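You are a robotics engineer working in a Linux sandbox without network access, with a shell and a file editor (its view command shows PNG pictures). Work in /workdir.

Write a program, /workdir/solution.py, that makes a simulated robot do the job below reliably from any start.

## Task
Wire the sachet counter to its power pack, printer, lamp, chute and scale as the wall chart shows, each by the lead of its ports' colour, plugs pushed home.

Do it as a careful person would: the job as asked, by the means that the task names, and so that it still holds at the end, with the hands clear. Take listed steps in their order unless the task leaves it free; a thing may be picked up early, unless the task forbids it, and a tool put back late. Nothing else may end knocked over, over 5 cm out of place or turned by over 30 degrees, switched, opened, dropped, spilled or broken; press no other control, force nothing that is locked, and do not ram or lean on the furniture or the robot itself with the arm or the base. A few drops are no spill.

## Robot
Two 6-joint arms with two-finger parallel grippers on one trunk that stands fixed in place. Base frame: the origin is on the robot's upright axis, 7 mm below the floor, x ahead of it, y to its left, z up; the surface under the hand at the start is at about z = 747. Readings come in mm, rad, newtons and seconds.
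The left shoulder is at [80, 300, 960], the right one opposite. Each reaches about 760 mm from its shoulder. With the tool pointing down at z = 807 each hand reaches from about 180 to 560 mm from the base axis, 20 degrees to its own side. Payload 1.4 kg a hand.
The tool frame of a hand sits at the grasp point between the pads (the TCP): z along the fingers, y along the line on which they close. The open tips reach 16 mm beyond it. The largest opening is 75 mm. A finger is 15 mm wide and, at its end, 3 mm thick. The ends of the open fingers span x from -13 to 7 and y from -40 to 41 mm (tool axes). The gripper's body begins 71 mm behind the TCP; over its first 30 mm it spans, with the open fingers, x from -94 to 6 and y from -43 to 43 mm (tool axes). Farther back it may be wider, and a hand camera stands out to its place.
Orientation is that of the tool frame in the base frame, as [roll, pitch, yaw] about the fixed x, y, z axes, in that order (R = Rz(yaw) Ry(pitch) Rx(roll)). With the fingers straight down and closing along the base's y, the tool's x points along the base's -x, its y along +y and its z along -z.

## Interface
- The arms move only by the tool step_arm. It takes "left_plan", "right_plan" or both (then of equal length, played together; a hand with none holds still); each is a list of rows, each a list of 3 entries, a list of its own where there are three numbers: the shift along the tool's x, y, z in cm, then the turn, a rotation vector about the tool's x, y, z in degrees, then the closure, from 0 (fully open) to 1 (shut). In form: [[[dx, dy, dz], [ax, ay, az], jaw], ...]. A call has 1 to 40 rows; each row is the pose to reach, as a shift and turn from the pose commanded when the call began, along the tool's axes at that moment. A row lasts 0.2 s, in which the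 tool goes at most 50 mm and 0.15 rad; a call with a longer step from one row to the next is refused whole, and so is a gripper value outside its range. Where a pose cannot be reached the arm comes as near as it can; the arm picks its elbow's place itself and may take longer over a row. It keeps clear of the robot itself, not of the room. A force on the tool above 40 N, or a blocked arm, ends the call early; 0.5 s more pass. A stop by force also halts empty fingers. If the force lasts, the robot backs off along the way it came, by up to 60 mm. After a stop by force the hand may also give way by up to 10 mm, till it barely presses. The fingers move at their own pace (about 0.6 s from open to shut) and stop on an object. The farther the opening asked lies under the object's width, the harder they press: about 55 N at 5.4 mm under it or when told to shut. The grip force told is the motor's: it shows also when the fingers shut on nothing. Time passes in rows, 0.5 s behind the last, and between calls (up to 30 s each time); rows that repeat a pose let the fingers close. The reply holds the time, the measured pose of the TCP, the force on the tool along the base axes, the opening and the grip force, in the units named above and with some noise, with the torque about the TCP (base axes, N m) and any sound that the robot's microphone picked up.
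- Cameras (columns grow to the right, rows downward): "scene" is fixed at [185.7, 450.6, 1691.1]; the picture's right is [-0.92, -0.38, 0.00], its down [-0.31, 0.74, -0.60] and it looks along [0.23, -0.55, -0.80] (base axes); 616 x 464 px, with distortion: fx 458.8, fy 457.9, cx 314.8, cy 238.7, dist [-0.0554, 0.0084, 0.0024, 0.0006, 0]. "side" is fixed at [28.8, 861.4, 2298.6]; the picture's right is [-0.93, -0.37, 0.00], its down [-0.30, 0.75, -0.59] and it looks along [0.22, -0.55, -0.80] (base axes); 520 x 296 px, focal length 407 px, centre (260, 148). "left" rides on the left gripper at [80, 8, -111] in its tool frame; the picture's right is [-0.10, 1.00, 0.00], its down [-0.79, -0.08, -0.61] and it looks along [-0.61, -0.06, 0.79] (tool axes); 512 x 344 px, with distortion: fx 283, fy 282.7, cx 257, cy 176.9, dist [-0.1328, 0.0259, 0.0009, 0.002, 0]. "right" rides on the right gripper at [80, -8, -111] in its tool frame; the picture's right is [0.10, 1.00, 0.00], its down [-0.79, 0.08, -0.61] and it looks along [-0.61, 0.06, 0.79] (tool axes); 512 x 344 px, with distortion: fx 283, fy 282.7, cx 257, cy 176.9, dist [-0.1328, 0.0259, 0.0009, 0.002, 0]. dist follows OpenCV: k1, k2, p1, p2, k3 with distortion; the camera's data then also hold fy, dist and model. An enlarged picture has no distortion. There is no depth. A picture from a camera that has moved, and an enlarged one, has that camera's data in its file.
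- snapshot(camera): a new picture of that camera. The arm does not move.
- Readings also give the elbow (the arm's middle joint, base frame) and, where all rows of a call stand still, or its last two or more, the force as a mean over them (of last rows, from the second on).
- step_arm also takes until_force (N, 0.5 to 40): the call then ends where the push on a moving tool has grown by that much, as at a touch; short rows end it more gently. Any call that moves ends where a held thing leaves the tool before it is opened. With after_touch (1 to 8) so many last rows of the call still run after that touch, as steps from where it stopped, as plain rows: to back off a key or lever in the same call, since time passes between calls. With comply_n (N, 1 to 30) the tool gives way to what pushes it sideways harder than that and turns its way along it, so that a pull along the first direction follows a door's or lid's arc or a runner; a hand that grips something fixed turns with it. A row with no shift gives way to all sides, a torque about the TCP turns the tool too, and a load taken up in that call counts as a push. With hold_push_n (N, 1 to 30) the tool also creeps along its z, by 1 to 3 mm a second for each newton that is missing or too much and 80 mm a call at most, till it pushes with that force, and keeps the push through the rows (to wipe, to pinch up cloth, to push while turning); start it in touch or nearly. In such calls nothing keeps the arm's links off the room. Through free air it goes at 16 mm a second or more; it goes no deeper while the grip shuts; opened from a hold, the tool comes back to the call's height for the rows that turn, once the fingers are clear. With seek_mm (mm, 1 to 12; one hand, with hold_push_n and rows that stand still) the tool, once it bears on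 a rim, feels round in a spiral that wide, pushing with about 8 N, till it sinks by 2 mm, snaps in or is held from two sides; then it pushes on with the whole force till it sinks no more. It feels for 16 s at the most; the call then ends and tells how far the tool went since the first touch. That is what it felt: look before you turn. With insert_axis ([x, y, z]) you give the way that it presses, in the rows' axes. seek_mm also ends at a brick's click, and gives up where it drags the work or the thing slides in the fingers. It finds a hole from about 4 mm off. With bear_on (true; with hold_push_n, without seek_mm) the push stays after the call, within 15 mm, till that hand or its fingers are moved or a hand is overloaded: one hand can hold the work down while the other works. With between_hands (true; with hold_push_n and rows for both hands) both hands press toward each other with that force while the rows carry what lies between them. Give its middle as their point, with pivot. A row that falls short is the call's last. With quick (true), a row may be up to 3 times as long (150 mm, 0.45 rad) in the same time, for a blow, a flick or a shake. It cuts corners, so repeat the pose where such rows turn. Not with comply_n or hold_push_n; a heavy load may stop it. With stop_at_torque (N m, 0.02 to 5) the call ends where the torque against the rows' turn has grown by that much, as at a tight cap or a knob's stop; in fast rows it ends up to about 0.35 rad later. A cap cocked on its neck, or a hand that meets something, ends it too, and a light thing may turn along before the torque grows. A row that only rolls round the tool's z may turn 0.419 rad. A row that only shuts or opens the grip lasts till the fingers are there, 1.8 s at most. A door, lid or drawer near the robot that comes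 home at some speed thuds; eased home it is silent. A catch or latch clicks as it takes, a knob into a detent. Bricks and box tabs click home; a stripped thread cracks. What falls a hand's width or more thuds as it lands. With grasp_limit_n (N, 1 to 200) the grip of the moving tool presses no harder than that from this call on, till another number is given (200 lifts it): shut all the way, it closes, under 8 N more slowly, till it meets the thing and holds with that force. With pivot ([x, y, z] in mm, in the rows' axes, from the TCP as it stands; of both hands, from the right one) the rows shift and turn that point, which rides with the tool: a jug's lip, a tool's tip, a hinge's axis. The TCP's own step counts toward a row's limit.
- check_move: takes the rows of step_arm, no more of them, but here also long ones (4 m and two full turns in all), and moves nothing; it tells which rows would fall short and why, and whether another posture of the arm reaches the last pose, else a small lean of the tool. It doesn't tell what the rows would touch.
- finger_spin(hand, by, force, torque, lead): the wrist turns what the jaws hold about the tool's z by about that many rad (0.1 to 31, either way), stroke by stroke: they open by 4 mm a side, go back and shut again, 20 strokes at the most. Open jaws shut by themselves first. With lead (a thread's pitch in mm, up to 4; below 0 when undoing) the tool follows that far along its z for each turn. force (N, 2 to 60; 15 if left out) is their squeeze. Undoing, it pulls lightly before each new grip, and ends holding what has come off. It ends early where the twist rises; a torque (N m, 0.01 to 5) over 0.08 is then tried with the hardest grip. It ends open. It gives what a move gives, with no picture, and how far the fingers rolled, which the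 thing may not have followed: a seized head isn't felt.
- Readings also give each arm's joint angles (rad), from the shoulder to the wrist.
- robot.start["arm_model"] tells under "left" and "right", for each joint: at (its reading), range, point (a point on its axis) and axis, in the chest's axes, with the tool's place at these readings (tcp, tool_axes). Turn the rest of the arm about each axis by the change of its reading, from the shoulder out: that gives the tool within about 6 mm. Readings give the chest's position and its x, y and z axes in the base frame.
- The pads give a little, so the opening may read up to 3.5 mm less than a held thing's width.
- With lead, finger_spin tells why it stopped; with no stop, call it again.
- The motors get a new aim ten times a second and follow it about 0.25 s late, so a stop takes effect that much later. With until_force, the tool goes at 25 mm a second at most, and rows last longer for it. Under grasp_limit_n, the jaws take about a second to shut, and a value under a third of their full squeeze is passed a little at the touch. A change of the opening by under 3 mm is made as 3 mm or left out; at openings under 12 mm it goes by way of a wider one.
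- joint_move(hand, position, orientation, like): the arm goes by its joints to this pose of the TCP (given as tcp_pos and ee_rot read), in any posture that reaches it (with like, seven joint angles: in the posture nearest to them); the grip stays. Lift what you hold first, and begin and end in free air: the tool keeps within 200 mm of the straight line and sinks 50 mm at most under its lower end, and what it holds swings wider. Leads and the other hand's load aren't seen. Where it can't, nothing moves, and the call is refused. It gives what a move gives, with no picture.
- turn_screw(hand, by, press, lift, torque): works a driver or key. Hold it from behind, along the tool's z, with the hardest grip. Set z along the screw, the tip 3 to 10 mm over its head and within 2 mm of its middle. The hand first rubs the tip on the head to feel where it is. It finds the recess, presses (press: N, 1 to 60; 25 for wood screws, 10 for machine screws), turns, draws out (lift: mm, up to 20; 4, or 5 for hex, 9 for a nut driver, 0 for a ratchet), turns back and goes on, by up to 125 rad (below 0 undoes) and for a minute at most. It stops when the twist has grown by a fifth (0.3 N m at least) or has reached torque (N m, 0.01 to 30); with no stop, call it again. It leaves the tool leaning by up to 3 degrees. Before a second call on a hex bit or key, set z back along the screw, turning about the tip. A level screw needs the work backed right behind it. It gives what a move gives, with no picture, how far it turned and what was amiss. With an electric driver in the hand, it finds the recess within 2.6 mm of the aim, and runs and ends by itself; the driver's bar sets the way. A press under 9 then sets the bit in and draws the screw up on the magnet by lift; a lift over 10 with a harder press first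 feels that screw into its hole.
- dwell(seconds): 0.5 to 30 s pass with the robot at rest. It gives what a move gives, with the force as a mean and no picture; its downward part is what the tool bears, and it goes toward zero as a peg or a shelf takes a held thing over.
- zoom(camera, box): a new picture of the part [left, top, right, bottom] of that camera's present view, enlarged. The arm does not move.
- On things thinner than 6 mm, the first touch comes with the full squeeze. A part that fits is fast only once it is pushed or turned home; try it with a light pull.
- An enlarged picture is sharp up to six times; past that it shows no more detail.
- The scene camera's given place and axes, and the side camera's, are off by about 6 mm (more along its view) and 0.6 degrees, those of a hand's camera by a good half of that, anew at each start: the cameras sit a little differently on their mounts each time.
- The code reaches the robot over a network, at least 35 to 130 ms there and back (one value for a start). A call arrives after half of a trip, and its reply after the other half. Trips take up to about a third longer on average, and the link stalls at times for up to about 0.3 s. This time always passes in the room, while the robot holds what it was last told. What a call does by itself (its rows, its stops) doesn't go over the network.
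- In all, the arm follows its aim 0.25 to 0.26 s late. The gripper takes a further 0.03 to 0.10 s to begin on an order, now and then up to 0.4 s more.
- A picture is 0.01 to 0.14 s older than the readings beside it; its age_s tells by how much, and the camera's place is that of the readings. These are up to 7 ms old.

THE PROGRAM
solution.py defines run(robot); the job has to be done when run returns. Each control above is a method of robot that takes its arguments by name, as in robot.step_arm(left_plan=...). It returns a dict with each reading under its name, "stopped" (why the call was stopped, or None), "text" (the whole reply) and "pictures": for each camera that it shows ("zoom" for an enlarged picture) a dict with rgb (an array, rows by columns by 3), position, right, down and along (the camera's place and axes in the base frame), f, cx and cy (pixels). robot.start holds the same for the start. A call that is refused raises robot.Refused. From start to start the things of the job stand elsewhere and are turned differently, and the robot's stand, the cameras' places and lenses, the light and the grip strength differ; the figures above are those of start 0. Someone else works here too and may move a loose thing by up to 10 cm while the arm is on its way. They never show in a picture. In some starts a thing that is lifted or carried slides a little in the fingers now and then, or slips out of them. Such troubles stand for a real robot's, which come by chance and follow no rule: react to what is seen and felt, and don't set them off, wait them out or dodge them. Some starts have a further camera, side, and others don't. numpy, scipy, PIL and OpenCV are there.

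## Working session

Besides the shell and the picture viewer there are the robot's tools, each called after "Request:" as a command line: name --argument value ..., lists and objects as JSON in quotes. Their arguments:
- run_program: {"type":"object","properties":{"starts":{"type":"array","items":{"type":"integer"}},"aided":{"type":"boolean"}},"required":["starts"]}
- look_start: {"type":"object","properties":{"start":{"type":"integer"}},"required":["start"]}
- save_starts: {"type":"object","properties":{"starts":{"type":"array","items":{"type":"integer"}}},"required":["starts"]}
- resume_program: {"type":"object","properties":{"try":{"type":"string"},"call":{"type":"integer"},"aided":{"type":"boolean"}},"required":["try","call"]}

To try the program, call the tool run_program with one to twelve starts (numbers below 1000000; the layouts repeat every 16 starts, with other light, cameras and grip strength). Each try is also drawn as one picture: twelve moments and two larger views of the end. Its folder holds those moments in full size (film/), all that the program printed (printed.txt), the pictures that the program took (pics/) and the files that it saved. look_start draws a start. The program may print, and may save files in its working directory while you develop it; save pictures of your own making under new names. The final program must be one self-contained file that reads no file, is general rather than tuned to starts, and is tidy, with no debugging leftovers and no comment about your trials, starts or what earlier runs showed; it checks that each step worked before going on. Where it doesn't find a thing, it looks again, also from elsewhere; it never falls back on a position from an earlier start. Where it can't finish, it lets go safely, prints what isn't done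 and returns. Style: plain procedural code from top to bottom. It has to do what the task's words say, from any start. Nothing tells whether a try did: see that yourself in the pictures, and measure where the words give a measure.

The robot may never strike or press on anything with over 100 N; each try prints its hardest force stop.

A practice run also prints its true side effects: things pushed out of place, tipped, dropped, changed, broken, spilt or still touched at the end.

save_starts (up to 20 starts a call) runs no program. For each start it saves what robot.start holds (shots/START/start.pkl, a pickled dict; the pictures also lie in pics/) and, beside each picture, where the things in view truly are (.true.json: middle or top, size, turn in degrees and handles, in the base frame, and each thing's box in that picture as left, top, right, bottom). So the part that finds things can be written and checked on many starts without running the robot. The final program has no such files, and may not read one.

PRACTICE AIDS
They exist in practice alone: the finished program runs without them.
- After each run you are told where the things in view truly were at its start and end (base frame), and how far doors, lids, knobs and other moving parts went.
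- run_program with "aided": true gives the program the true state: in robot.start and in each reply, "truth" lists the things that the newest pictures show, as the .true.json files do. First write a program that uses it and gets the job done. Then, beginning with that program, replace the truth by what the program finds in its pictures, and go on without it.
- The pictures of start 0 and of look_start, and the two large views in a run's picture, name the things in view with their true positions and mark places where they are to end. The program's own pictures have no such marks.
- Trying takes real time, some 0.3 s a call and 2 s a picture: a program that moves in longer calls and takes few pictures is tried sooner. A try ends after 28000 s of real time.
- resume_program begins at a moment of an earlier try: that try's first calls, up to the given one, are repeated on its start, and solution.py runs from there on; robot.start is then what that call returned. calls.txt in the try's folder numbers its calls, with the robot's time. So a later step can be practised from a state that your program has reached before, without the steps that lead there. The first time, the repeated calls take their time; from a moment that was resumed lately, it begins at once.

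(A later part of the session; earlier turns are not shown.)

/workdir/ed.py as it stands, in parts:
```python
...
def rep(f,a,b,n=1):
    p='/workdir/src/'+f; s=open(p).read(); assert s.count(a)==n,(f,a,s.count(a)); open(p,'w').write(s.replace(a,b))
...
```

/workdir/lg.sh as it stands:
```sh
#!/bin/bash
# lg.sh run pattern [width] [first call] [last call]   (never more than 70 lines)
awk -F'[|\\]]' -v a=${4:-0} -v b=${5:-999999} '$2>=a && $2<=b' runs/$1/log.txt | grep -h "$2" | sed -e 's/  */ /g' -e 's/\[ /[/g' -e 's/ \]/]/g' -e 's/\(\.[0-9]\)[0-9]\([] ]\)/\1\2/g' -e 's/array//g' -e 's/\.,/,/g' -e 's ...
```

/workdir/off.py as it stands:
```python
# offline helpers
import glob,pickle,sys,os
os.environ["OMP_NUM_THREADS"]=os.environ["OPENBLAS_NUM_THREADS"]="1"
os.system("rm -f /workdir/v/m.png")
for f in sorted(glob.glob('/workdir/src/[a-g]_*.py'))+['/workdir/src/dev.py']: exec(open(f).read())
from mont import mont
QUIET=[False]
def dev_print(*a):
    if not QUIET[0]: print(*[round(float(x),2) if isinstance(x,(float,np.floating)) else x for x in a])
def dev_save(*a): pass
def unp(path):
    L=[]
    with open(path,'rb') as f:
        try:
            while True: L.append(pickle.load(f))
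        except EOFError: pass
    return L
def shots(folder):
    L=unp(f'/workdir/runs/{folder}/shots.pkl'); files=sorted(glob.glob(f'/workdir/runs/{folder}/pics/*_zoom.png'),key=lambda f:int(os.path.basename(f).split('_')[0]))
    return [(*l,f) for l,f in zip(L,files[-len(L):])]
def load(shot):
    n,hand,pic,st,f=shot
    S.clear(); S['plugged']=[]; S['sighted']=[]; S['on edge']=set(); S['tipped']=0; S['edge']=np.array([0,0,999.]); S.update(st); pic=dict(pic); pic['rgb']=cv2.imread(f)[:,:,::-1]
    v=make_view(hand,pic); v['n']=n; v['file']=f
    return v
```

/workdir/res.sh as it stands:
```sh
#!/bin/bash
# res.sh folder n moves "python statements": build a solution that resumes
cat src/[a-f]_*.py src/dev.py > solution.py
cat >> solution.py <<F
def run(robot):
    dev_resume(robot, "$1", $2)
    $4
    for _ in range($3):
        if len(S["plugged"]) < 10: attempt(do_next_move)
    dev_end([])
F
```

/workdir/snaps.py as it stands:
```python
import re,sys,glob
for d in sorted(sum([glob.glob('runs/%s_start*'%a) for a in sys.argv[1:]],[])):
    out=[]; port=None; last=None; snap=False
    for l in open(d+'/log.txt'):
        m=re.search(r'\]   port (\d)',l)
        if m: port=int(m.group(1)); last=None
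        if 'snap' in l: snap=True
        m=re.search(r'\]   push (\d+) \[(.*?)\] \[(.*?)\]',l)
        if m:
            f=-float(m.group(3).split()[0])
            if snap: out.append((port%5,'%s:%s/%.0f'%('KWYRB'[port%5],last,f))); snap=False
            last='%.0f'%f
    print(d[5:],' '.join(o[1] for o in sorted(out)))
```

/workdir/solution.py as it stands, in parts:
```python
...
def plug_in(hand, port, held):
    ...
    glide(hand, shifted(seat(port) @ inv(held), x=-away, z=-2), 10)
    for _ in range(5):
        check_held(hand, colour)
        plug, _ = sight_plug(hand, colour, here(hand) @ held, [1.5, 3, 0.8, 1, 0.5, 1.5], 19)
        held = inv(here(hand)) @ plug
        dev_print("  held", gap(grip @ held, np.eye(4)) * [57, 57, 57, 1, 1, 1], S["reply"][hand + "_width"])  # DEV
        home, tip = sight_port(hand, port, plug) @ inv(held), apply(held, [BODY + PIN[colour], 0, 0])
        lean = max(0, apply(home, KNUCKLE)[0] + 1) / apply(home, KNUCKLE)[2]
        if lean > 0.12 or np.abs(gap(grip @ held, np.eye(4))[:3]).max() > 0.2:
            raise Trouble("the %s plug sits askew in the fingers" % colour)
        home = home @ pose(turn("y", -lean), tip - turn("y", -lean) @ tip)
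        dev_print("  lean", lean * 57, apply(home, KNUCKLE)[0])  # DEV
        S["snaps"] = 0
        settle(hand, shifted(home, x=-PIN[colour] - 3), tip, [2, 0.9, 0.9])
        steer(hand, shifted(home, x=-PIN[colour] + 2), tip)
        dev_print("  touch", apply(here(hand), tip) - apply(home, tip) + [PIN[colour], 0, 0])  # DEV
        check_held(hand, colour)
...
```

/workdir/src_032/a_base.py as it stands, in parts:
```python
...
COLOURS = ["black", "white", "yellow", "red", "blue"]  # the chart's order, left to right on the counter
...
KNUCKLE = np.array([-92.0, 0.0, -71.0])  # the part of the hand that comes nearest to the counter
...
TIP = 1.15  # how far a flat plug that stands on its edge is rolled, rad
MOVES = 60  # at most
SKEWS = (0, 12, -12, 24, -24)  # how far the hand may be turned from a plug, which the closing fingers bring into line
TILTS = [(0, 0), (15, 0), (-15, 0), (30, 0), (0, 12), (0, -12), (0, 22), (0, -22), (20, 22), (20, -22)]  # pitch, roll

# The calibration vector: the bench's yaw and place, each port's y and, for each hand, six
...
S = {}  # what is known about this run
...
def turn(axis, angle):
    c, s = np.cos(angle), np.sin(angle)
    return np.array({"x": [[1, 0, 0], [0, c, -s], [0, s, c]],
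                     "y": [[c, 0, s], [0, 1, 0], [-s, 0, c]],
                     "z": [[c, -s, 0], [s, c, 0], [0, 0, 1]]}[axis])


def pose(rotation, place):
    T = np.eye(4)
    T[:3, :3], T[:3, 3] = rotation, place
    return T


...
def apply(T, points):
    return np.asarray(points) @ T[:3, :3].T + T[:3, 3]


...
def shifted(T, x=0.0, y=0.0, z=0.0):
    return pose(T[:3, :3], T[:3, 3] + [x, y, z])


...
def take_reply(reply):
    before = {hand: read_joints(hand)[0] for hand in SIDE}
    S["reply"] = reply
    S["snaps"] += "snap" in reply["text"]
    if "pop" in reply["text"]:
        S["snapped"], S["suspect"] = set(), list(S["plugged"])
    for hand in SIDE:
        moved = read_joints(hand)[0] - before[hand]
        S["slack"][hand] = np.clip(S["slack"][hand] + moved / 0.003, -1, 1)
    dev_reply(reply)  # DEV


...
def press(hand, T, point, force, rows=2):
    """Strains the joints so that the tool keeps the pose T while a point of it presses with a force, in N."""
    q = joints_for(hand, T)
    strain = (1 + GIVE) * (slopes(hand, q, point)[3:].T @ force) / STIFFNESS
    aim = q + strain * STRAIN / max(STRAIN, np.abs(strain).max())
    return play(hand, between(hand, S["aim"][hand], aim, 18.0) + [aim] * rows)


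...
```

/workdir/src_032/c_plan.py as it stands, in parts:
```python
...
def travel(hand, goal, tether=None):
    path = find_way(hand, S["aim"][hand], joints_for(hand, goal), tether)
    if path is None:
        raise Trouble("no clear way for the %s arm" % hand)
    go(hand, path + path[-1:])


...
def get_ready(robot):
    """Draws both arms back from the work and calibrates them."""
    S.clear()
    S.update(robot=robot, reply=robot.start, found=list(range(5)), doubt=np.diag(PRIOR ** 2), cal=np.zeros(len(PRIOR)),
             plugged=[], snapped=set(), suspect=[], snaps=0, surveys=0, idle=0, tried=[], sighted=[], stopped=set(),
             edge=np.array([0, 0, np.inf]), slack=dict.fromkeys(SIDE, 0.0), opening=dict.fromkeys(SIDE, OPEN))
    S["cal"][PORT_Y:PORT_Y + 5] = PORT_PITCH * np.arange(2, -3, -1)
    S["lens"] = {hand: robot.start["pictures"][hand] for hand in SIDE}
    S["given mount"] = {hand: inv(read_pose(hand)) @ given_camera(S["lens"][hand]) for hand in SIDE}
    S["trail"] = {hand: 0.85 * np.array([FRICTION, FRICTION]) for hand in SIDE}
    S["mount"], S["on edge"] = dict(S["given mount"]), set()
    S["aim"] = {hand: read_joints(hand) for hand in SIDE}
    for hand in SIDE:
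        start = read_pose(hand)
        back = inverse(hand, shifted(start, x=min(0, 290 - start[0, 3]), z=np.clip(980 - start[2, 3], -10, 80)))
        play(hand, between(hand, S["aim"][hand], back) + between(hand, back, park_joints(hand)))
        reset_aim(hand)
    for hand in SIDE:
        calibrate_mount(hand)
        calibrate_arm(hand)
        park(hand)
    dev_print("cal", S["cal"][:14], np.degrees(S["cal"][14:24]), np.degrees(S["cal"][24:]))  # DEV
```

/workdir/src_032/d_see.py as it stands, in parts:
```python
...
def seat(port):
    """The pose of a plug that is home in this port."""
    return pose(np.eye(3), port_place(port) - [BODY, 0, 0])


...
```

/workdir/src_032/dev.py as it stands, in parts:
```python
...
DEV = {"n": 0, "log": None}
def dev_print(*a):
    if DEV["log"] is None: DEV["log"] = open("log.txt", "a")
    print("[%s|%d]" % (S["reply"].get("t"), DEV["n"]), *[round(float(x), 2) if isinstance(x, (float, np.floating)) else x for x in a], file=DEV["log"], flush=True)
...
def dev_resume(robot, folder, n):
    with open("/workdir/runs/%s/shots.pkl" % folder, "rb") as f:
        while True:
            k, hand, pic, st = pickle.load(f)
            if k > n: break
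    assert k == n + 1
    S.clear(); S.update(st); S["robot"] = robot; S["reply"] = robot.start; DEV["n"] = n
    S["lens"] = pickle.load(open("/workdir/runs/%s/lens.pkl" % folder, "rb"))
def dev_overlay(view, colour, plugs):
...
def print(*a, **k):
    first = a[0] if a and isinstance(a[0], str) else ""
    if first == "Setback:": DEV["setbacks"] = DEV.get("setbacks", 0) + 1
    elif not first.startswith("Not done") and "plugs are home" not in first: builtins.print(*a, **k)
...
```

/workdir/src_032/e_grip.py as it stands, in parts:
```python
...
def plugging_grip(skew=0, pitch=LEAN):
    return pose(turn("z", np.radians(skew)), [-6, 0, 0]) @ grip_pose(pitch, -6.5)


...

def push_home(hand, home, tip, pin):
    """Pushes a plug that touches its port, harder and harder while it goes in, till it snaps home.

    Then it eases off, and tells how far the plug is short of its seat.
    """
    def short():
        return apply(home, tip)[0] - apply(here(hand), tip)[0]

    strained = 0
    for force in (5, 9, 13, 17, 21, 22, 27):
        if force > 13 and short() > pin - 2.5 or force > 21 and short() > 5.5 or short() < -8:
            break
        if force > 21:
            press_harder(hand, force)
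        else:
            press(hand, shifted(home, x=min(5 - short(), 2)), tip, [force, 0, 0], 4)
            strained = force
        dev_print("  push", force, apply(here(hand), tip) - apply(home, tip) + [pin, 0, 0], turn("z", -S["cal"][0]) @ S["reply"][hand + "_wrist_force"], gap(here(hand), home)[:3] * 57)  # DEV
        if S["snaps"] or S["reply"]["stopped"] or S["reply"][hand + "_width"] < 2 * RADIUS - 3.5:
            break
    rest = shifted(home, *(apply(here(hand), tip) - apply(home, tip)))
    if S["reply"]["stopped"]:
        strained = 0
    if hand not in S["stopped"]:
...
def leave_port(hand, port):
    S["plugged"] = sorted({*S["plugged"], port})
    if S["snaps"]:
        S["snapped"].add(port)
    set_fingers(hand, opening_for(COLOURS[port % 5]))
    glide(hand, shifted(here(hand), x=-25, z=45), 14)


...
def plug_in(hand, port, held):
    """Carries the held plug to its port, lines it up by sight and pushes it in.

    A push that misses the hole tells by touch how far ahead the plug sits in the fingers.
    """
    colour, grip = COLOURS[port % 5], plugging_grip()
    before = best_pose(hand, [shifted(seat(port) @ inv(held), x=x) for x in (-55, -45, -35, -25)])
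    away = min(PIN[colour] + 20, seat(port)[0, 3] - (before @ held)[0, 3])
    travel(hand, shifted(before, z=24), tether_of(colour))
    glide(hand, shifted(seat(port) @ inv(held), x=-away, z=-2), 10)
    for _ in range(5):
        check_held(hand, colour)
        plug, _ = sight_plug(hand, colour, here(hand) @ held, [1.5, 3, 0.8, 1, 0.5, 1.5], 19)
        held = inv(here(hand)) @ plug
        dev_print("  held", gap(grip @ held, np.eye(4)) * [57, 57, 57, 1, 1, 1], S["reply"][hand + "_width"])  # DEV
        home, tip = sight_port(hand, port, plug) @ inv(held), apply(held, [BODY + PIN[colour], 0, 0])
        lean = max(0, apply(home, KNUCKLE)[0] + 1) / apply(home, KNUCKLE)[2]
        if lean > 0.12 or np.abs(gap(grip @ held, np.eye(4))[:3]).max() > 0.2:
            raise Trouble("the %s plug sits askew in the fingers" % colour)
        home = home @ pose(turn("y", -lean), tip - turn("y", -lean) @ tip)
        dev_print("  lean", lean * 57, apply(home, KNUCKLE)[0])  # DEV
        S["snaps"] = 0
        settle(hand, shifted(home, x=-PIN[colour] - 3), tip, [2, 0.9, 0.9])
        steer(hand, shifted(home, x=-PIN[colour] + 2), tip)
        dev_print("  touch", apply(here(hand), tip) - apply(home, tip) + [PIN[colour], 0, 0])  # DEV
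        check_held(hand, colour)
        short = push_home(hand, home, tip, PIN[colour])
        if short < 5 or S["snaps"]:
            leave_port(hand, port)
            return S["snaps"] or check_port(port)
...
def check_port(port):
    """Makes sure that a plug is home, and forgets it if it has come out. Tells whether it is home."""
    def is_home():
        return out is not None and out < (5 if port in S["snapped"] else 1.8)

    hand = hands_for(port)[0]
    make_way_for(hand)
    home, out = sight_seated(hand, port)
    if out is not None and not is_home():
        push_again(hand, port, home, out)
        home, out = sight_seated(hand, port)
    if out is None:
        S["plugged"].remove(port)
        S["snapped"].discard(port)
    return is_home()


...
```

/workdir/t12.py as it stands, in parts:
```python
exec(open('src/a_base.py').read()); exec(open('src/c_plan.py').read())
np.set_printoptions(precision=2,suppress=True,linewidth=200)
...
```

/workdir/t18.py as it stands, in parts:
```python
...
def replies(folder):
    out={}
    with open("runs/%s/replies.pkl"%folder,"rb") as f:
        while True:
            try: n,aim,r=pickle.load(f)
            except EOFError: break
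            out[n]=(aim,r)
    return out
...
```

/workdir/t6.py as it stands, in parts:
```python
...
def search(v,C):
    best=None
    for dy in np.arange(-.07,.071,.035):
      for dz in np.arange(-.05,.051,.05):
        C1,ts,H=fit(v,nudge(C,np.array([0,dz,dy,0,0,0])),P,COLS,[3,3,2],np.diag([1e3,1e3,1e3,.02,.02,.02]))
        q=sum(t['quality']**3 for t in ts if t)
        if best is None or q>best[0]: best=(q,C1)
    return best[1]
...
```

```bash
cd /workdir; ./lg.sh 032_start212 "push\|touch\|seated\|ease\|held\|port\|>>" 150 650 680; ./lg.sh 032_start212 "." 150 592 611 | grep -v "plug blue\|steer"; python3 - <<'F'
import pickle,glob,numpy as np
from off import unp
for d in ['032_start212','032_start213','032_start214','031_start203','032_start1012']:
    R=unp(f'runs/{d}/replies.pkl'); 
    T=[r for r in R if r[2].get('truth') and sum('plug' in t['name'] for t in r[2]['truth'])==10][-1]
    P=sorted([(t['centre'],t['name'],t['tilt']) for t in T[2]['truth'] if 'plug' in t['name']],key=lambda p:p[0][1])
    X=np.array([p[0] for p in P]); a=X[-1]-X[0]; 
    k=[i for i,p in enumerate(P) if p[1][:3] in('red','yel')]; kb=[i for i,p in enumerate(P) if p[1][:3]=='bla']
    off={'bla':0,'whi':-.5,'yel':2,'red':2,'blu':1.5}
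    n=np.array([a[1],-a[0]])/np.hypot(*a[:2]); u=X[:,:2]@n-[off[p[1][:3]] for p in P]; v=X[:,1]
    print(d,T[0],(u-np.polyval(np.polyfit(v,u,1),v)).round(1),[p[2] for p in P])
F
```

```text
[655] push 5 [9.9 0.5 1.1] [-7.5 -2.5 -0.7] [-0.5 0.0 -0.1]
[656] push 9 [10.2 0.9 0.8] [-12.1 -0.8 0.3] [-0.4 0.2 -0.1]
[657] push 13 [10.0 0.9 1.0] [-14.3 -0.5 0.6] [-0.4 0.2 -0.2]
[658] push 17 [10.7 1. 0.5] [-18.4 -0.5 0.9] [-0.2 0.3 -0.2]
[659] push 21 [10.4 0.8 0.3] [-20.8 -0.4 -2.1] [-0.2 0.3 -0.3]
[660] push 22 [13.5 0.8 0.1] [-26.4 -3.5 3.2] [-0.1 0.8 -0.4]
[661] push 27 [14.6 0.8 -0.5] [-34.4 -4.5 -0.1] [-0.8 2.0 -0.3]
[662] ease 13.0 29.0 [14.9 -0.4 -0.3] [-0.8 2.1 -0.3]
[663] ease 5.0 17.9 [15.4 -1.7 0.3] [-0.8 1.9 -0.2]
[664] ease -3.0 0.7 [15.4 -1.7 1.9] [-0.4 0.6 -0.2]
[669] port 4 [-0.3 -0.3 -1.4] {2: 0.96, 3: 0.87, 4: 0.82, 7: 0.95}
[670] seated 4 1.2 [0.98, 1.0, 1.0, 0.8]
[597] again [-4.9 -1. 5.] 4.89
[598] fit blue [0.0 1.0 2.2 0.1 0.5 0.] 0.81
[601] fit blue [8.3 12.4 0.6 -0.0 -1.0 3.4] 1.38
[606] down [-1.3 1.0 -0.0 -5.4 -2.7 -3.4]
[607] shut 16.3 4.22
032_start212 994 [ 0.1  0.7 -0.  -2.3  0.3  0.3  0.8  0.3  0.6 -0.7] [90, 91, 91, 89, 90, 90, 91, 91, 91, 91]
032_start213 916 [ 0.2  0.2 -0.3 -0.5  0.1  0.2 -0.1  0.5 -0.3  0.1] [90, 90, 89, 91, 90, 90, 91, 91, 92, 90]
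032_start214 915 [-0.  -1.   0.2  0.   0.2  0.6  0.7 -0.1  0.6 -1.2] [90, 90, 90, 91, 90, 90, 90, 90, 91, 91]
031_start203 946 [-0.3 -0.  -1.2  0.6  0.7  0.3  0.4  0.5  0.1 -1.1] [91, 90, 90, 91, 90, 91, 91, 90, 90, 91]
032_start1012 901 [-1.   0.6  0.8  0.5  0.1  0.  -0.4 -0.9  0.3  0. ] [91, 91, 90, 89, 90, 90, 91, 90, 92, 90]
```

```bash
cd /workdir; cat sh.py; python3 sh.py 4 380 032_start212:597-670
```

```text
exec(open('off.py').read())
files=[]
for a in sys.argv[3:]:
    r,rng=a.split(':'); L=shots(r)
    for part in rng.split(','):
        lo,hi=(part.split('-')*2)[:2]
        for s in L:
            if int(lo)<=s[0]<=int(hi):
                im=cv2.imread(s[4])[::-1,::-1].copy(); cv2.putText(im,str(s[0]),(4,22),0,0.8,(0,255,255),2); files.append(im)
mont(files,'v/m.png',int(sys.argv[1]),int(sys.argv[2]))
```

View /workdir/v/m.png

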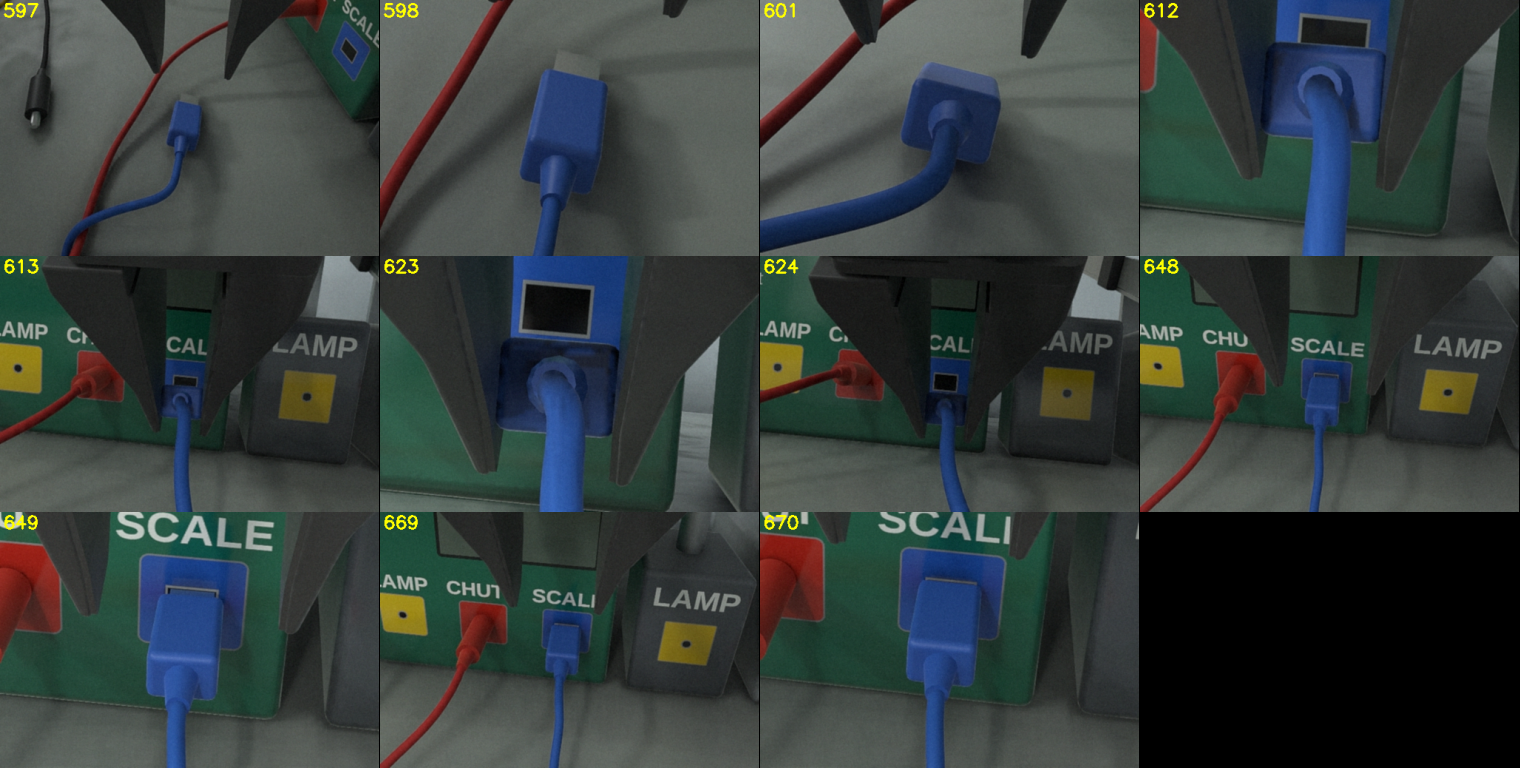

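```bash
cd /workdir; python3 snaps.py 031 032; python3 - <<'F'
import pickle,glob,numpy as np
from off import unp
for d in sorted(glob.glob('runs/02[48]_*')+glob.glob('runs/03[12]_*')):
    R=unp(f'{d}/replies.pkl'); 
    T=[r for r in R if r[2].get('truth') and sum('plug' in t['name'] for t in r[2]['truth'])==10][-1]
    P=sorted([(t['centre'],t['name'],t['yaw']) for t in T[2]['truth'] if 'plug' in t['name']],key=lambda p:p[0][1])
    odd=[(i,p[1],p[2]) for i,p in enumerate(P) if p[1][:3] in('blu','whi') and p[2]>0]
    if odd or '212' in d: print(d,odd)
R=unp('runs/032_start212/replies.pkl')
for r in R:
    if 628<=r[0]<=640 or 654<=r[0]<=666:
        t=[t for t in r[2].get('truth',[]) if t['name']=='blue plug' and t['centre'][1]>-100]
        print(r[0],[(x['centre'],x['yaw'],x['tilt']) for x in t],r[2]['right_wrist_force'],r[2]['right_torque'],r[2]['right_width'])
F
```

```text
031_start200 K:10/12 K:14/21 W:11/11 W:13/15 Y:13/14 Y:8/10 R:16/23 R:6/11 B:12/16 B:9/16
031_start201 K:10/16 K:14/14 W:12/19 W:14/18 Y:4/13 Y:8/11 R:12/17 R:15/20 B:13/11 B:14/22
031_start202 K:11/12 K:14/15 W:12/18 W:14/22 Y:10/11 Y:13/17 R:17/18 R:8/11 B:16/17 B:17/27
031_start203 K:12/15 K:15/15 W:12/11 W:12/20 Y:6/10 Y:9/13 R:12/18 R:8/10 B:12/16 B:13/15
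031_start204 K:10/9 K:14/23 W:11/17 W:12/15 Y:15/20 Y:9/11 R:12/17 R:20/26 B:13/11 B:19/27
031_start205 K:13/16 K:13/19 W:10/11 W:11/13 Y:12/15 Y:8/12 R:10/13 R:8/13 B:12/17 B:13/13
031_start206 K:11/13 K:16/19 W:13/18 W:14/14 Y:11/19 Y:12/15 R:10/12 R:8/11 B:12/17 B:14/12
031_start207 K:9/10 K:9/9 W:11/11 W:12/19 Y:10/17 Y:11/16 R:11/13 R:9/11 B:10/13 B:14/14
031_start208 K:12/18 K:15/28 W:11/14 W:13/18 Y:11/18 Y:17/20 R:13/20 R:8/10 B:15/12 B:21/26
031_start209 K:12/16 K:13/17 W:13/11 W:16/19 Y:14/17 Y:9/14 R:11/15 R:14/18 B:10/14 B:18/26
031_start210 K:12/17 K:12/18 W:12/16 W:13/16 Y:13/17 Y:8/11 R:14/15 R:14/17 B:13/17 B:14/12
031_start211 K:11/16 K:14/14 W:10/10 W:15/15 Y:10/13 Y:16/17 R:13/13 R:8/11 B:13/18 B:20/26
032_start1000 K:13/14 K:15/21 W:12/16 W:13/16 Y:13/16 Y:17/20 R:11/17 R:15/14 B:10/12 B:11/18
032_start1001 K:10/12 K:13/13 W:10/10 W:9/15 Y:12/15 Y:14/13 R:10/12 R:11/18 B:13/27 B:22/27
032_start1003 K:12/17 K:14/14 W:12/14 W:13/13 Y:13/15 Y:15/17 R:11/16 R:13/16 B:14/14 B:19/26
032_start1008 K:12/14 K:16/18 W:15/20 W:16/21 Y:11/15 Y:8/14 R:11/18 R:13/17 B:10/11 B:12/19
032_start1010 K:10/20 K:12/18 W:12/13 W:13/15 Y:8/10 Y:9/11 R:13/13 R:8/12 B:11/16 B:18/27
032_start1012 K:12/19 K:13/14 W:13/14 W:14/13 Y:14/16 Y:9/11 R:13/13 R:7/11 B:13/12 B:19/26
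032_start1013 K:10/14 K:12/14 W:13/15 W:16/16 Y:17/20 Y:8/12 R:7/15 R:8/13 B:13/12 B:14/18
032_start1015 K:15/21 K:16/21 W:13/15 W:13/16 Y:13/17 Y:8/13 R:10/15 R:13/15 B:13/15 B:20/27
032_start212 K:11/17 K:9/11 W:13/15 W:15/17 Y:13/17 Y:14/17 R:19/25 R:6/12 B:13/14
032_start213 K:11/14 K:14/20 W:13/18 W:14/13 Y:15/15 Y:9/14 R:10/18 R:8/10 B:14/14 B:19/27
032_start214 K:17/16 K:9/10 W:12/17 W:13/27 Y:7/11 Y:9/13 R:13/16 R:16/15 B:12/18 B:14/14
032_start215 K:10/12 K:10/17 W:15/18 W:8/12 Y:8/11 Y:8/13 R:12/19 R:14/15 B:14/19
runs/024_start43 [(6, 'white plug', 92.0)]
runs/028_start28 [(6, 'white plug', 93.0)]
runs/028_start75 [(6, 'white plug', 97.0), (8, 'white plug', 94.0)]
runs/031_start203 [(6, 'white plug', 92.0), (8, 'white plug', 93.0)]
runs/031_start204 [(0, 'blue plug', 92.0), (3, 'blue plug', 93.0)]
runs/032_start212 []
628 [([466.0, -23.0, 775.0], -85.0, 85)] [-0.6, 0.2, 0.0] [-0.02, 0.02, -0.05] 16.1
629 [([472.0, -23.0, 779.0], -86.0, 86)] [-3.5, -2.2, -1.4] [0.01, 0.06, 0.06] 16.1
630 [([475.0, -23.0, 778.0], -86.0, 86)] [-9.3, -2.2, 1.5] [0.1, -0.08, 0.0] 16.1
631 [([476.0, -23.0, 778.0], -87.0, 86)] [-16.5, -2.8, 3.2] [0.1, -0.09, -0.03] 16.1
632 [([476.0, -23.0, 778.0], -87.0, 86)] [-19.7, -2.8, 0.8] [0.06, -0.04, -0.01] 16.1
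633 [([476.0, -23.0, 778.0], -87.0, 86)] [-20.0, -2.6, -0.2] [0.12, 0.02, -0.03] 16.1
634 [([476.0, -23.0, 778.0], -87.0, 85)] [-25.1, -4.8, 3.1] [0.31, -0.15, 0.01] 16.1
635 [([476.0, -22.0, 778.0], -87.0, 85)] [-30.7, -5.2, 4.4] [0.44, -0.37, -0.04] 16.1
636 [([476.0, -22.0, 778.0], -87.0, 85)] [-23.1, -6.8, 7.0] [0.4, -0.4, -0.04] 16.1
637 [([476.0, -22.0, 778.0], -87.0, 85)] [-16.0, -4.8, 7.2] [0.39, -0.42, -0.08] 16.1
638 [([476.0, -22.0, 778.0], -87.0, 86)] [6.0, 2.6, -4.5] [-0.22, 0.07, 0.05] 16.1
639 [([476.0, -23.0, 777.0], -86.0, 88)] [-1.2, -0.2, 0.0] [0.0, 0.02, -0.01] 29.1
640 [([476.0, -23.0, 777.0], -86.0, 88)] [1.3, 1.7, -1.9] [0.04, -0.04, 0.02] 29.1
654 [([476.0, -22.0, 777.0], -87.0, 89)] [-1.8, -1.4, 1.6] [-0.04, -0.02, 0.01] 16.1
655 [([476.0, -22.0, 778.0], -87.0, 88)] [-7.3, -3.1, -0.7] [0.07, -0.06, -0.02] 16.1
656 [([476.0, -22.0, 778.0], -87.0, 88)] [-12.1, -1.7, 0.3] [0.12, -0.03, -0.06] 16.1
657 [([476.0, -22.0, 778.0], -87.0, 88)] [-14.3, -1.6, 0.6] [0.09, 0.04, -0.04] 16.1
658 [([477.0, -22.0, 778.0], -87.0, 87)] [-18.4, -1.9, 0.9] [0.05, 0.09, -0.04] 16.1
659 [([477.0, -22.0, 778.0], -87.0, 87)] [-20.8, -2.0, -2.1] [0.04, 0.22, -0.02] 16.1
660 [([479.0, -22.0, 778.0], -86.0, 87)] [-26.1, -5.4, 3.2] [0.29, -0.06, -0.06] 16.1
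661 [([479.0, -23.0, 778.0], -86.0, 87)] [-34.0, -7.0, -0.1] [1.26, -2.59, 0.62] 16.1
662 [([479.0, -23.0, 778.0], -86.0, 87)] [-28.5, -8.9, 5.0] [1.37, -2.53, 0.58] 16.1
663 [([479.0, -23.0, 778.0], -86.0, 87)] [-17.5, -6.2, 8.7] [1.18, -1.81, 0.32] 16.1
664 [([479.0, -22.0, 777.0], -86.0, 88)] [-0.8, 1.3, 3.0] [0.04, -0.14, -0.06] 16.1
665 [([479.0, -22.0, 777.0], -86.0, 88)] [2.2, 0.9, 0.9] [-0.03, 0.08, -0.02] 29.3
666 [([479.0, -22.0, 777.0], -86.0, 88)] [0.5, -1.6, -1.8] [0.03, 0.01, 0.03] 29.3
```

```bash
cd /workdir; cat > t56.py <<'F'
import re,sys,glob,numpy as np
from off import unp
rows=[]
for d in sorted(glob.glob('runs/028_*')+glob.glob('runs/03[12]_*')):
    R={r[0]:r[2] for r in unp(d+'/replies.pkl')}
    T=[r for r in R.values() if r.get('truth') and sum('plug' in t['name'] for t in r['truth'])==10][-1]
    P=np.array(sorted([t['centre'] for t in T['truth'] if t['name'] in('red plug','yellow plug','black plug')],key=lambda p:p[1]))
    yaw0=np.degrees(np.arctan2(P[0,0]-2-P[-1,0],P[-1,1]-P[0,1]))-90
    seq=[]; snap=False
    for l in open(d+'/log.txt'):
        m=re.search(r'MOVE (\w+) (\w+) (\d)',l)
        if m: hand,col,port=m[1],m[2],int(m[3])
        if 'touch' in l: seq=[]
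        m=re.search(r'lean ([\d.]+) ([-\d.]+)',l)
        if m: lean=float(m[1]),float(m[2])
        if 'snap' in l: snap=True
        m=re.search(r'\|(\d+)\]   push (\d+) \[(.*?)\] \[(.*?)\]',l)
        if m:
            if snap and seq:
                r=R[seq[-1][0]]; ts=[t for t in r['truth'] if t['name']==col+' plug']
                if ts:
                    t=min(ts,key=lambda t:np.linalg.norm(np.array(t['centre'])-r[hand+'_tcp_pos']))
                    rows.append((col,port,hand[0],int(m[2]),(t['yaw']-yaw0+90)%180-90,t['tilt']-90,*seq[-1][1],*r[hand+'_torque'],*lean,seq[-1][2],d[5:]))
            snap=False
            seq.append((int(m[1]),list(map(float,m[4].split())),float(m[3].split()[0])))
for key in sorted({r[:3] for r in rows}):
    A=np.array([r[3:-1] for r in rows if r[:3]==key]); print(key,len(A),dict(zip(*[x.tolist() for x in np.unique(A[:,0].astype(int),return_counts=True)])),'tilt %.1f±%.1f'%(A[:,2].mean(),A[:,2].std()),'yaw %.1f'%np.median(A[:,1]),'F',A[:,3:6].mean(0).round(1),'lean',A[:,9:].mean(0).round(1))
for r in sorted(r for r in rows if r[0]=='blue' and r[1]==4): print(*[round(x,1) if isinstance(x,float) else x for x in r[1:]])
F
python3 t56.py
```

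```text
('black', 0, 'l') 36 {13: 6, 17: 18, 21: 12} tilt 0.5±0.6 yaw 0.1 F [-13.1   0.9  -1.1] lean [ 0.  -7.7  5.7]
('black', 5, 'l') 36 {13: 9, 17: 17, 21: 8, 22: 2} tilt 0.6±0.6 yaw 0.1 F [-11.9   0.2  -1.9] lean [ 0.  -6.5  6.1]
('blue', 4, 'l') 2 {21: 1, 22: 1} tilt 0.5±0.5 yaw -0.7 F [-16.5   1.1  -2.6] lean [  0.  -13.1  11.3]
('blue', 4, 'r') 30 {13: 2, 17: 17, 21: 3, 22: 8} tilt 0.1±1.4 yaw 0.1 F [-14.6  -0.6  -1.7] lean [ 0.  -9.8  9.9]
('blue', 9, 'r') 36 {17: 21, 21: 9, 22: 6} tilt 0.7±1.0 yaw 0.1 F [-13.3   0.1  -2.7] lean [  0.  -11.1   9.8]
('red', 3, 'l') 8 {13: 3, 17: 3, 21: 2} tilt 0.8±0.4 yaw -0.6 F [-11.5   1.1  -0.9] lean [ 0.  -8.1  8.4]
('red', 3, 'r') 26 {13: 13, 17: 10, 21: 3} tilt 0.3±0.8 yaw 0.1 F [-10.6  -0.8  -1.2] lean [ 0.  -9.2  8.8]
('red', 8, 'r') 34 {13: 8, 17: 21, 21: 3, 22: 2} tilt 0.0±1.1 yaw 0.1 F [-11.9  -0.6  -1.5] lean [ 0.  -7.2  8.9]
('white', 1, 'l') 35 {13: 3, 17: 20, 21: 12} tilt 0.8±1.4 yaw 0.2 F [-13.    0.8  -1.6] lean [  0.1 -13.5   6. ]
('white', 6, 'l') 36 {13: 4, 17: 18, 21: 12, 22: 2} tilt 0.2±1.2 yaw 0.1 F [-12.7   0.6  -2.2] lean [  0.  -11.4   5.8]
('yellow', 2, 'l') 4 {13: 1, 17: 3} tilt 0.8±0.4 yaw -0.2 F [-11.1   1.7  -1.2] lean [ 0.  -7.  10.5]
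('yellow', 2, 'r') 32 {9: 1, 13: 13, 17: 14, 21: 3, 22: 1} tilt 0.5±0.8 yaw 0.1 F [-12.   -1.2  -0.7] lean [ 0.  -6.9  8.4]
('yellow', 7, 'l') 5 {13: 1, 17: 4} tilt 0.8±0.4 yaw 0.2 F [-13.1   2.2  -0.1] lean [ 0.  -6.6  8.4]
('yellow', 7, 'r') 33 {9: 1, 13: 13, 17: 12, 21: 6, 22: 1} tilt 0.5±0.8 yaw 0.1 F [-11.4  -0.7  -1.3] lean [ 0.  -7.4  9.1]
4 l 21 -0.7 0 -13.8 1.1 -3.7 0.0 0.4 -0.0 0.0 -12.7 10.8 031_start201
4 l 22 -0.7 1 -19.2 1.1 -1.5 0.1 0.4 -0.1 0.0 -13.6 11.8 028_start41
4 r 13 -0.5 1 -10.1 -1.1 0.2 0.1 0.0 -0.0 0.0 -6.3 3.7 032_start1008
4 r 13 0.1 0 -9.7 -0.8 -0.7 -0.0 0.2 0.1 0.0 -5.8 8.9 032_start1000
4 r 17 -1.0 1 -14.6 -1.5 -1.3 0.1 0.1 -0.0 0.0 -7.8 8.1 028_start24
4 r 17 -0.2 1 -13.4 -0.6 -0.7 -0.1 0.2 -0.0 0.0 -13.4 9.4 031_start205
4 r 17 -0.1 -1 -12.2 -1.5 -0.6 0.0 0.2 0.0 0.0 -9.3 10.2 031_start206
4 r 17 0.0 1 -10.3 -1.4 -3.9 0.1 0.3 0.0 0.0 -9.8 9.1 028_start75
4 r 17 0.0 2 -11.8 -1.4 -3.0 -0.0 0.3 0.0 0.0 -11.3 3.5 031_start203
4 r 17 0.1 -2 -11.7 -1.5 -2.5 -0.1 0.2 -0.0 0.0 -7.0 11.1 031_start200
4 r 17 0.1 1 -13.3 -0.7 -1.7 0.0 0.2 0.1 0.0 -9.7 8.8 028_start26
4 r 17 0.1 2 -10.2 -0.3 -4.8 -0.1 0.3 0.0 0.0 -5.5 7.6 031_start207
4 r 17 0.2 0 -11.8 0.6 -1.9 -0.1 0.2 0.1 0.0 -9.2 12.2 028_start23
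4 r 17 0.3 2 -12.5 -1.5 -1.0 -0.0 0.2 0.0 0.0 -9.4 9.5 032_start1015
4 r 17 0.5 1 -11.9 -0.4 -3.4 -0.1 0.3 0.1 0.0 -8.8 9.3 032_start214
4 r 17 0.6 0 -14.0 -1.0 -1.2 -0.0 0.2 -0.0 0.0 -7.0 11.4 028_start20
4 r 17 0.9 1 -13.0 -0.8 -0.2 0.0 0.2 -0.0 0.0 -8.1 8.5 028_start17
4 r 17 0.9 0 -12.0 0.3 -3.0 -0.0 0.2 0.0 0.0 -6.0 11.4 028_start31
4 r 17 1.1 -1 -13.3 -0.4 -1.7 -0.0 0.2 0.1 0.0 -9.2 11.0 031_start210
4 r 17 1.2 -1 -17.3 -0.2 1.6 -0.1 0.2 -0.0 0.0 -8.3 10.0 028_start59
4 r 17 1.6 1 -14.2 -1.1 -0.1 0.0 0.1 0.0 0.0 -14.7 9.7 032_start213
4 r 21 -0.4 -1 -15.6 -1.7 -2.3 -0.1 0.3 0.0 0.0 -9.3 11.6 028_start22
4 r 21 -0.4 -1 -13.9 0.1 -4.4 -0.2 0.2 0.0 0.0 -4.6 12.7 032_start1013
4 r 21 0.2 2 -16.2 -0.7 -1.5 -0.1 0.4 0.0 0.0 -10.8 11.0 031_start202
4 r 22 -0.4 -2 -19.9 0.1 -1.8 -0.1 0.2 0.0 0.0 -1.1 12.1 031_start211
4 r 22 -0.4 -3 -20.9 -1.0 -0.1 0.1 0.2 -0.0 0.0 -18.5 11.5 031_start208
4 r 22 0.0 1 -19.5 1.3 -1.4 -0.1 0.4 0.0 0.0 -9.7 10.4 031_start204
4 r 22 0.3 2 -21.5 -1.5 0.5 -0.1 0.3 0.0 0.0 -8.7 7.8 032_start1001
4 r 22 0.5 -2 -18.8 0.4 -2.3 -0.1 0.3 0.1 0.0 -17.3 12.2 032_start1012
4 r 22 0.9 1 -18.2 -0.2 -3.2 -0.1 0.5 0.1 0.0 -8.9 8.8 031_start209
4 r 22 1.0 -2 -19.1 -0.4 -2.3 -0.1 0.3 0.1 0.0 -18.9 12.3 032_start1003
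4 r 22 1.2 -1 -18.4 -0.4 -3.4 -0.1 0.3 0.1 0.0 -18.8 13.2 032_start1010
```

```bash
cd /workdir; python3 - <<'F'
from ed import *
f='e_grip.py'
rep(f,'''def push_home(hand, home, tip, pin):
    """Pushes a plug that touches its port, harder and harder while it goes in, till it snaps home.

    Then it eases off, and tells how far the plug is short of its seat.
    """
''','''def least_lean(T):
    """How far the hand has to lean back from the pose T for its knuckle to stay off the counter."""
    x, _, z = apply(T, KNUCKLE)
    return (x + 1) / z


def leaned(T, tip, lean):
    R = turn("y", -max(lean, least_lean(T)))
    return T @ pose(R, tip - R @ tip)


def push_home(hand, home, tip, pin):
    """Pushes a plug that touches its port, harder and harder while it goes in, till it snaps home. One that binds is rocked.

    Then it eases off, and tells how far the plug is short of its seat.
    """
''')
rep(f,"    for force in (5, 9, 13, 17, 21, 22, 27):\n","    for force, lean in PUSHES:\n")
rep(f,"press(hand, shifted(home, x=min(5 - short(), 2)), tip, [force, 0, 0], 4)","press(hand, shifted(leaned(home, tip, lean), x=min(5 - short(), 2)), tip, [force, 0, 0], 4)")
rep(f,'''        lean = max(0, apply(home, KNUCKLE)[0] + 1) / apply(home, KNUCKLE)[2]
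        if lean > 0.12 or''','''        if least_lean(home) > 0.12 or''')
rep(f,'''        home = home @ pose(turn("y", -lean), tip - turn("y", -lean) @ tip)
        dev_print("  lean", lean * 57, apply(home, KNUCKLE)[0])  # DEV
''','''        dev_print("  lean", max(0, least_lean(home)) * 57, apply(home, KNUCKLE)[0])  # DEV
        home = leaned(home, tip, 0)
''')
rep(f,'''    if S["snaps"]:
        S["snapped"].add(port)
''','''    if S["snaps"]:
        S["snapped"][port] = 5.0
''')
rep(f,'''    colour, grip = COLOURS[port % 5], plugging_grip()
    travel(hand, shifted(home @ grip, x=-out - 20, z=35))''','''    colour, grip = COLOURS[port % 5], shifted(plugging_grip(), x=-2)
    travel(hand, shifted(home @ grip, x=-out - 20, z=35))''')
rep(f,'''    """Makes sure that a plug is home, and forgets it if it has come out. Tells whether it is home."""
    def is_home():
        return out is not None and out < (5 if port in S["snapped"] else 1.8)
''','''    """Makes sure that a plug is home: heard to snap, and seen at its seat. Forgets it if it has come out."""
    def is_home():
        return out is not None and port in S["snapped"] and out < S["snapped"][port]
''')
rep(f,'S["snapped"].discard(port)','S["snapped"].pop(port, None)')
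f='a_base.py'
rep(f,'''S["snapped"], S["suspect"] = set(), list(S["plugged"])''','''S["snapped"], S["suspect"] = dict.fromkeys(S["snapped"], OUT_AFTER_POP), list(S["plugged"])''')
rep(f,'snapped=set()','snapped={}')
rep(f,'''MOVES = 60  # at most
''','''MOVES = 60  # at most
PUSHES = [(5, 0), (9, 0), (13, 0), (17, 0), (20, 0), (20, -0.045), (20, 0.045), (21, 0), (22, 0), (27, 0)]  # N, lean in rad
OUT_AFTER_SNAP, OUT_AFTER_POP = 5.0, 1.8  # how far out a plug that is home may seem; less once some plug was heard to come out
''')
rep('e_grip.py','S["snapped"][port] = 5.0','S["snapped"][port] = OUT_AFTER_SNAP')
rep('dev.py','''    S["lens"] = pickle.load(''','''    if isinstance(S["snapped"], set): S["snapped"] = dict.fromkeys(S["snapped"], 5.0)
    S["lens"] = pickle.load(''')
F
./res.sh 032_start212 622 0 "attempt(plug_in, 'right', 4, inv(plugging_grip()) @ nudge(np.eye(4), np.array([0, 10.5/57, 0.01, 4.9, 0, 5.5])))"
```

```text
Traceback (most recent call last):
  File "<stdin>", line 52, in <module>
  File "/workdir/ed.py", line 3, in rep
    p='/workdir/src/'+f; s=open(p).read(); assert s.count(a)==n,(f,a,s.count(a)); open(p,'w').write(s.replace(a,b))
                                                  ^^^^^^^^^^^^^
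AssertionError: ('a_base.py', 'snapped=set()', 0)
```

Request:
resume_program --try "032_start212" --call 622 --aided true

```text
start 212: the program crashed; ended at 766 s after 9 calls; force stops 0; side effects: scale lead a is still touched; picture: runs/037_start212/film.png
truly, at the start (base frame, mm): black lead middle [275.0, 197.0, 739.0]; black plug middle [337.0, 383.0, 743.0], turned -54.0 degrees; black plug middle [296.0, -15.0, 743.0], turned -174.0 degrees; white lead middle [426.0, 105.0, 742.0]; white plug middle [369.0, 289.0, 743.0], turned 48.0 degrees; white plug middle [413.0, -107.0, 743.0], turned -180.0 degrees; yellow lead middle [196.0, -22.0, 738.0]; yellow plug middle [250.0, 186.0, 743.0], turned -8.0 degrees; yellow plug middle [221.0, -216.0, 743.0], turned -129.0 degrees; red lead middle [438.0, 47.0, 740.0]; red plug middle [462.0, 262.0, 743.0], turned -13.0 degrees; red plug middle [455.0, -169.0, 743.0], turned -168.0 degrees; blue lead middle [447.0, 134.0, 739.0]; blue plug middle [405.0, 347.0, 743.0], turned 13.0 degrees; blue plug middle [462.0, -81.0, 743.0], turned 174.0 degrees
truly, at the end (base frame, mm): black lead middle [274.0, 197.0, 739.0]; black plug middle [336.0, 384.0, 743.0], turned -54.0 degrees; black plug middle [295.0, -15.0, 743.0], turned -172.0 degrees; white lead middle [356.0, 192.0, 756.0]; white plug middle [462.0, 271.0, 777.0], turned -85.0 degrees; white plug middle [471.0, 127.0, 777.0], turned -86.0 degrees; yellow lead middle [196.0, -22.0, 738.0]; yellow plug middle [250.0, 186.0, 743.0], turned -8.0 degrees; yellow plug middle [221.0, -216.0, 743.0], turned -129.0 degrees; red lead middle [401.0, -51.0, 753.0]; red plug middle [479.0, 28.0, 777.0], turned -87.0 degrees;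 red plug middle [492.0, -179.0, 777.0], turned -87.0 degrees; blue lead middle [403.0, -158.0, 752.0]; blue plug middle [467.0, -21.0, 776.0], turned -85.0 degrees; blue plug middle [498.0, -297.0, 777.0], turned -87.0 degrees; large check weight middle [460.0, 463.0, 769.0], turned 3.0 degrees
Traceback (most recent call last):
  File "solution.py", line 1875, in run
    attempt(plug_in, 'right', 4, inv(plugging_grip()) @ nudge(np.eye(4), np.array([0, 10.5/57, 0.01, 4.9, 0, 5.5])))
    ~~~~~~~^^^^^^^^^^^^^^^^^^^^^^^^^^^^^^^^^^^^^^^^^^^^^^^^^^^^^^^^^^^^^^^^^^^^^^^^^^^^^^^^^^^^^^^^^^^^^^^^^^^^^^^^^
  File "solution.py", line 1756, in attempt
    return step(*arguments)
  File "solution.py", line 1353, in plug_in
    short = push_home(hand, home, tip, PIN[colour])
  File "solution.py", line 1282, in push_home
    for force, lean in PUSHES:
                       ^^^^^^
NameError: name 'PUSHES' is not defined
```

```bash
cd /workdir; ./lg.sh 037_start212 "push\|touch\|seated\|ease\|held\|lean\|>>\|TROUBLE" 150
```

```text
[626] held [-0.3 10.8 0.3 6.0 0.4 5.2] 16.1
[627] lean 0 -33.74
[631] touch [1.4 3.5 1.2]
```

```bash
cd /workdir; python3 - <<'F'
from ed import *
rep('c_plan.py','snapped=set()','snapped={}')
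rep('a_base.py','''MOVES = 60  # at most
''','''MOVES = 60  # at most
PUSHES = [(5, 0), (9, 0), (13, 0), (17, 0), (20, 0), (20, -0.045), (20, 0.045), (21, 0), (22, 0), (27, 0)]  # N, lean in rad
OUT_AFTER_SNAP, OUT_AFTER_POP = 5.0, 1.8  # how far out a plug that is home may seem; less once some plug was heard to come out
''')
rep('e_grip.py','S["snapped"][port] = 5.0','S["snapped"][port] = OUT_AFTER_SNAP')
rep('dev.py','''    S["lens"] = pickle.load(''','''    if isinstance(S["snapped"], set): S["snapped"] = dict.fromkeys(S["snapped"], 5.0)
    S["lens"] = pickle.load(''')
F
./res.sh 032_start212 622 0 "attempt(plug_in, 'right', 4, inv(plugging_grip()) @ nudge(np.eye(4), np.array([0, 10.5/57, 0.01, 4.9, 0, 5.5])))"; python3 lint.py
```

```text
unused {'time'}
```

Request:
resume_program --try "032_start212" --call 622 --aided true

```text
start 212: the program ran to its end; ended at 770 s after 14 calls; force stops 0; side effects: none; picture: runs/038_start212/film.png
truly, at the start (base frame, mm): black lead middle [275.0, 197.0, 739.0]; black plug middle [337.0, 383.0, 743.0], turned -54.0 degrees; black plug middle [296.0, -15.0, 743.0], turned -174.0 degrees; white lead middle [426.0, 105.0, 742.0]; white plug middle [369.0, 289.0, 743.0], turned 48.0 degrees; white plug middle [413.0, -107.0, 743.0], turned -180.0 degrees; yellow lead middle [196.0, -22.0, 738.0]; yellow plug middle [250.0, 186.0, 743.0], turned -8.0 degrees; yellow plug middle [221.0, -216.0, 743.0], turned -129.0 degrees; red lead middle [438.0, 47.0, 740.0]; red plug middle [462.0, 262.0, 743.0], turned -13.0 degrees; red plug middle [455.0, -169.0, 743.0], turned -168.0 degrees; blue lead middle [447.0, 134.0, 739.0]; blue plug middle [405.0, 347.0, 743.0], turned 13.0 degrees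; blue plug middle [462.0, -81.0, 743.0], turned 174.0 degrees
truly, at the end (base frame, mm): black lead middle [274.0, 197.0, 739.0]; black plug middle [336.0, 384.0, 743.0], turned -54.0 degrees; white lead middle [356.0, 192.0, 756.0]; white plug middle [462.0, 271.0, 777.0], turned -85.0 degrees; white plug middle [471.0, 127.0, 777.0], turned -86.0 degrees; yellow lead middle [196.0, -22.0, 738.0]; yellow plug middle [250.0, 186.0, 743.0], turned -8.0 degrees; yellow plug middle [221.0, -216.0, 743.0], turned -129.0 degrees; red lead middle [384.0, -71.0, 753.0]; red plug middle [479.0, 28.0, 777.0], turned -87.0 degrees; red plug middle [492.0, -179.0, 777.0], turned -87.0 degrees; blue lead middle [377.0, -182.0, 749.0]; blue plug middle [420.0, -29.0, 748.0], turned -59.0 degrees; large check weight middle [460.0, 463.0, 769.0], turned 3.0 degrees; large check weight middle [457.0, 517.0, 769.0], turned 3.0 degrees; small check weight middle [454.0, 571.0, 760.0], turned 3.0 degrees
home 0 plugged 5 setbacks 1
```

```bash
cd /workdir; ./lg.sh 038_start212 "push\|touch\|seated\|ease\|held\|lean\|>>\|TROUBLE" 150
```

```text
[626] held [0.0 11.5 0.6 5.6 1.0 5.7] 16.1
[627] TROUBLE the blue plug sits askew in the fingers
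```

```bash
cd /workdir; ./res.sh 032_start212 622 0 "attempt(plug_in, 'right', 4, inv(plugging_grip()) @ nudge(np.eye(4), np.array([0, 6/57, 0.01, 4.2, 0, 4.5])))"; sed -i 's/np.eye(4))\[:3\]).max() > 0.2:/np.eye(4))[:3]).max() > 0.25:/' solution.py
```

```text
(no output)
```

Request:
resume_program --try "032_start212" --call 622 --aided true

```text
start 212: the program ran to its end; ended at 784 s after 19 calls; force stops 0; side effects: none; picture: runs/039_start212/film.png
truly, at the start (base frame, mm): black lead middle [275.0, 197.0, 739.0]; black plug middle [337.0, 383.0, 743.0], turned -54.0 degrees; black plug middle [296.0, -15.0, 743.0], turned -174.0 degrees; white lead middle [426.0, 105.0, 742.0]; white plug middle [369.0, 289.0, 743.0], turned 48.0 degrees; white plug middle [413.0, -107.0, 743.0], turned -180.0 degrees; yellow lead middle [196.0, -22.0, 738.0]; yellow plug middle [250.0, 186.0, 743.0], turned -8.0 degrees; yellow plug middle [221.0, -216.0, 743.0], turned -129.0 degrees; red lead middle [438.0, 47.0, 740.0]; red plug middle [462.0, 262.0, 743.0], turned -13.0 degrees; red plug middle [455.0, -169.0, 743.0], turned -168.0 degrees; blue lead middle [447.0, 134.0, 739.0]; blue plug middle [405.0, 347.0, 743.0], turned 13.0 degrees; blue plug middle [462.0, -81.0, 743.0], turned 174.0 degrees
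truly, at the end (base frame, mm): black lead middle [274.0, 197.0, 739.0]; black plug middle [336.0, 384.0, 743.0], turned -54.0 degrees; white lead middle [356.0, 192.0, 756.0]; white plug middle [462.0, 271.0, 777.0], turned -85.0 degrees; white plug middle [471.0, 127.0, 777.0], turned -86.0 degrees; yellow lead middle [196.0, -22.0, 738.0]; yellow plug middle [250.0, 186.0, 743.0], turned -8.0 degrees; yellow plug middle [221.0, -216.0, 743.0], turned -129.0 degrees; red lead middle [405.0, -50.0, 753.0]; red plug middle [479.0, 28.0, 777.0], turned -87.0 degrees; red plug middle [492.0, -179.0, 777.0], turned -87.0 degrees; blue lead middle [410.0, -156.0, 751.0]; blue plug middle [482.0, -22.0, 777.0], turned -87.0 degrees; large check weight middle [460.0, 463.0, 769.0], turned 3.0 degrees; large check weight middle [457.0, 517.0, 769.0], turned 3.0 degrees; small check weight middle [454.0, 571.0, 760.0], turned 3.0 degrees
home 0 plugged 6 setbacks 0
```

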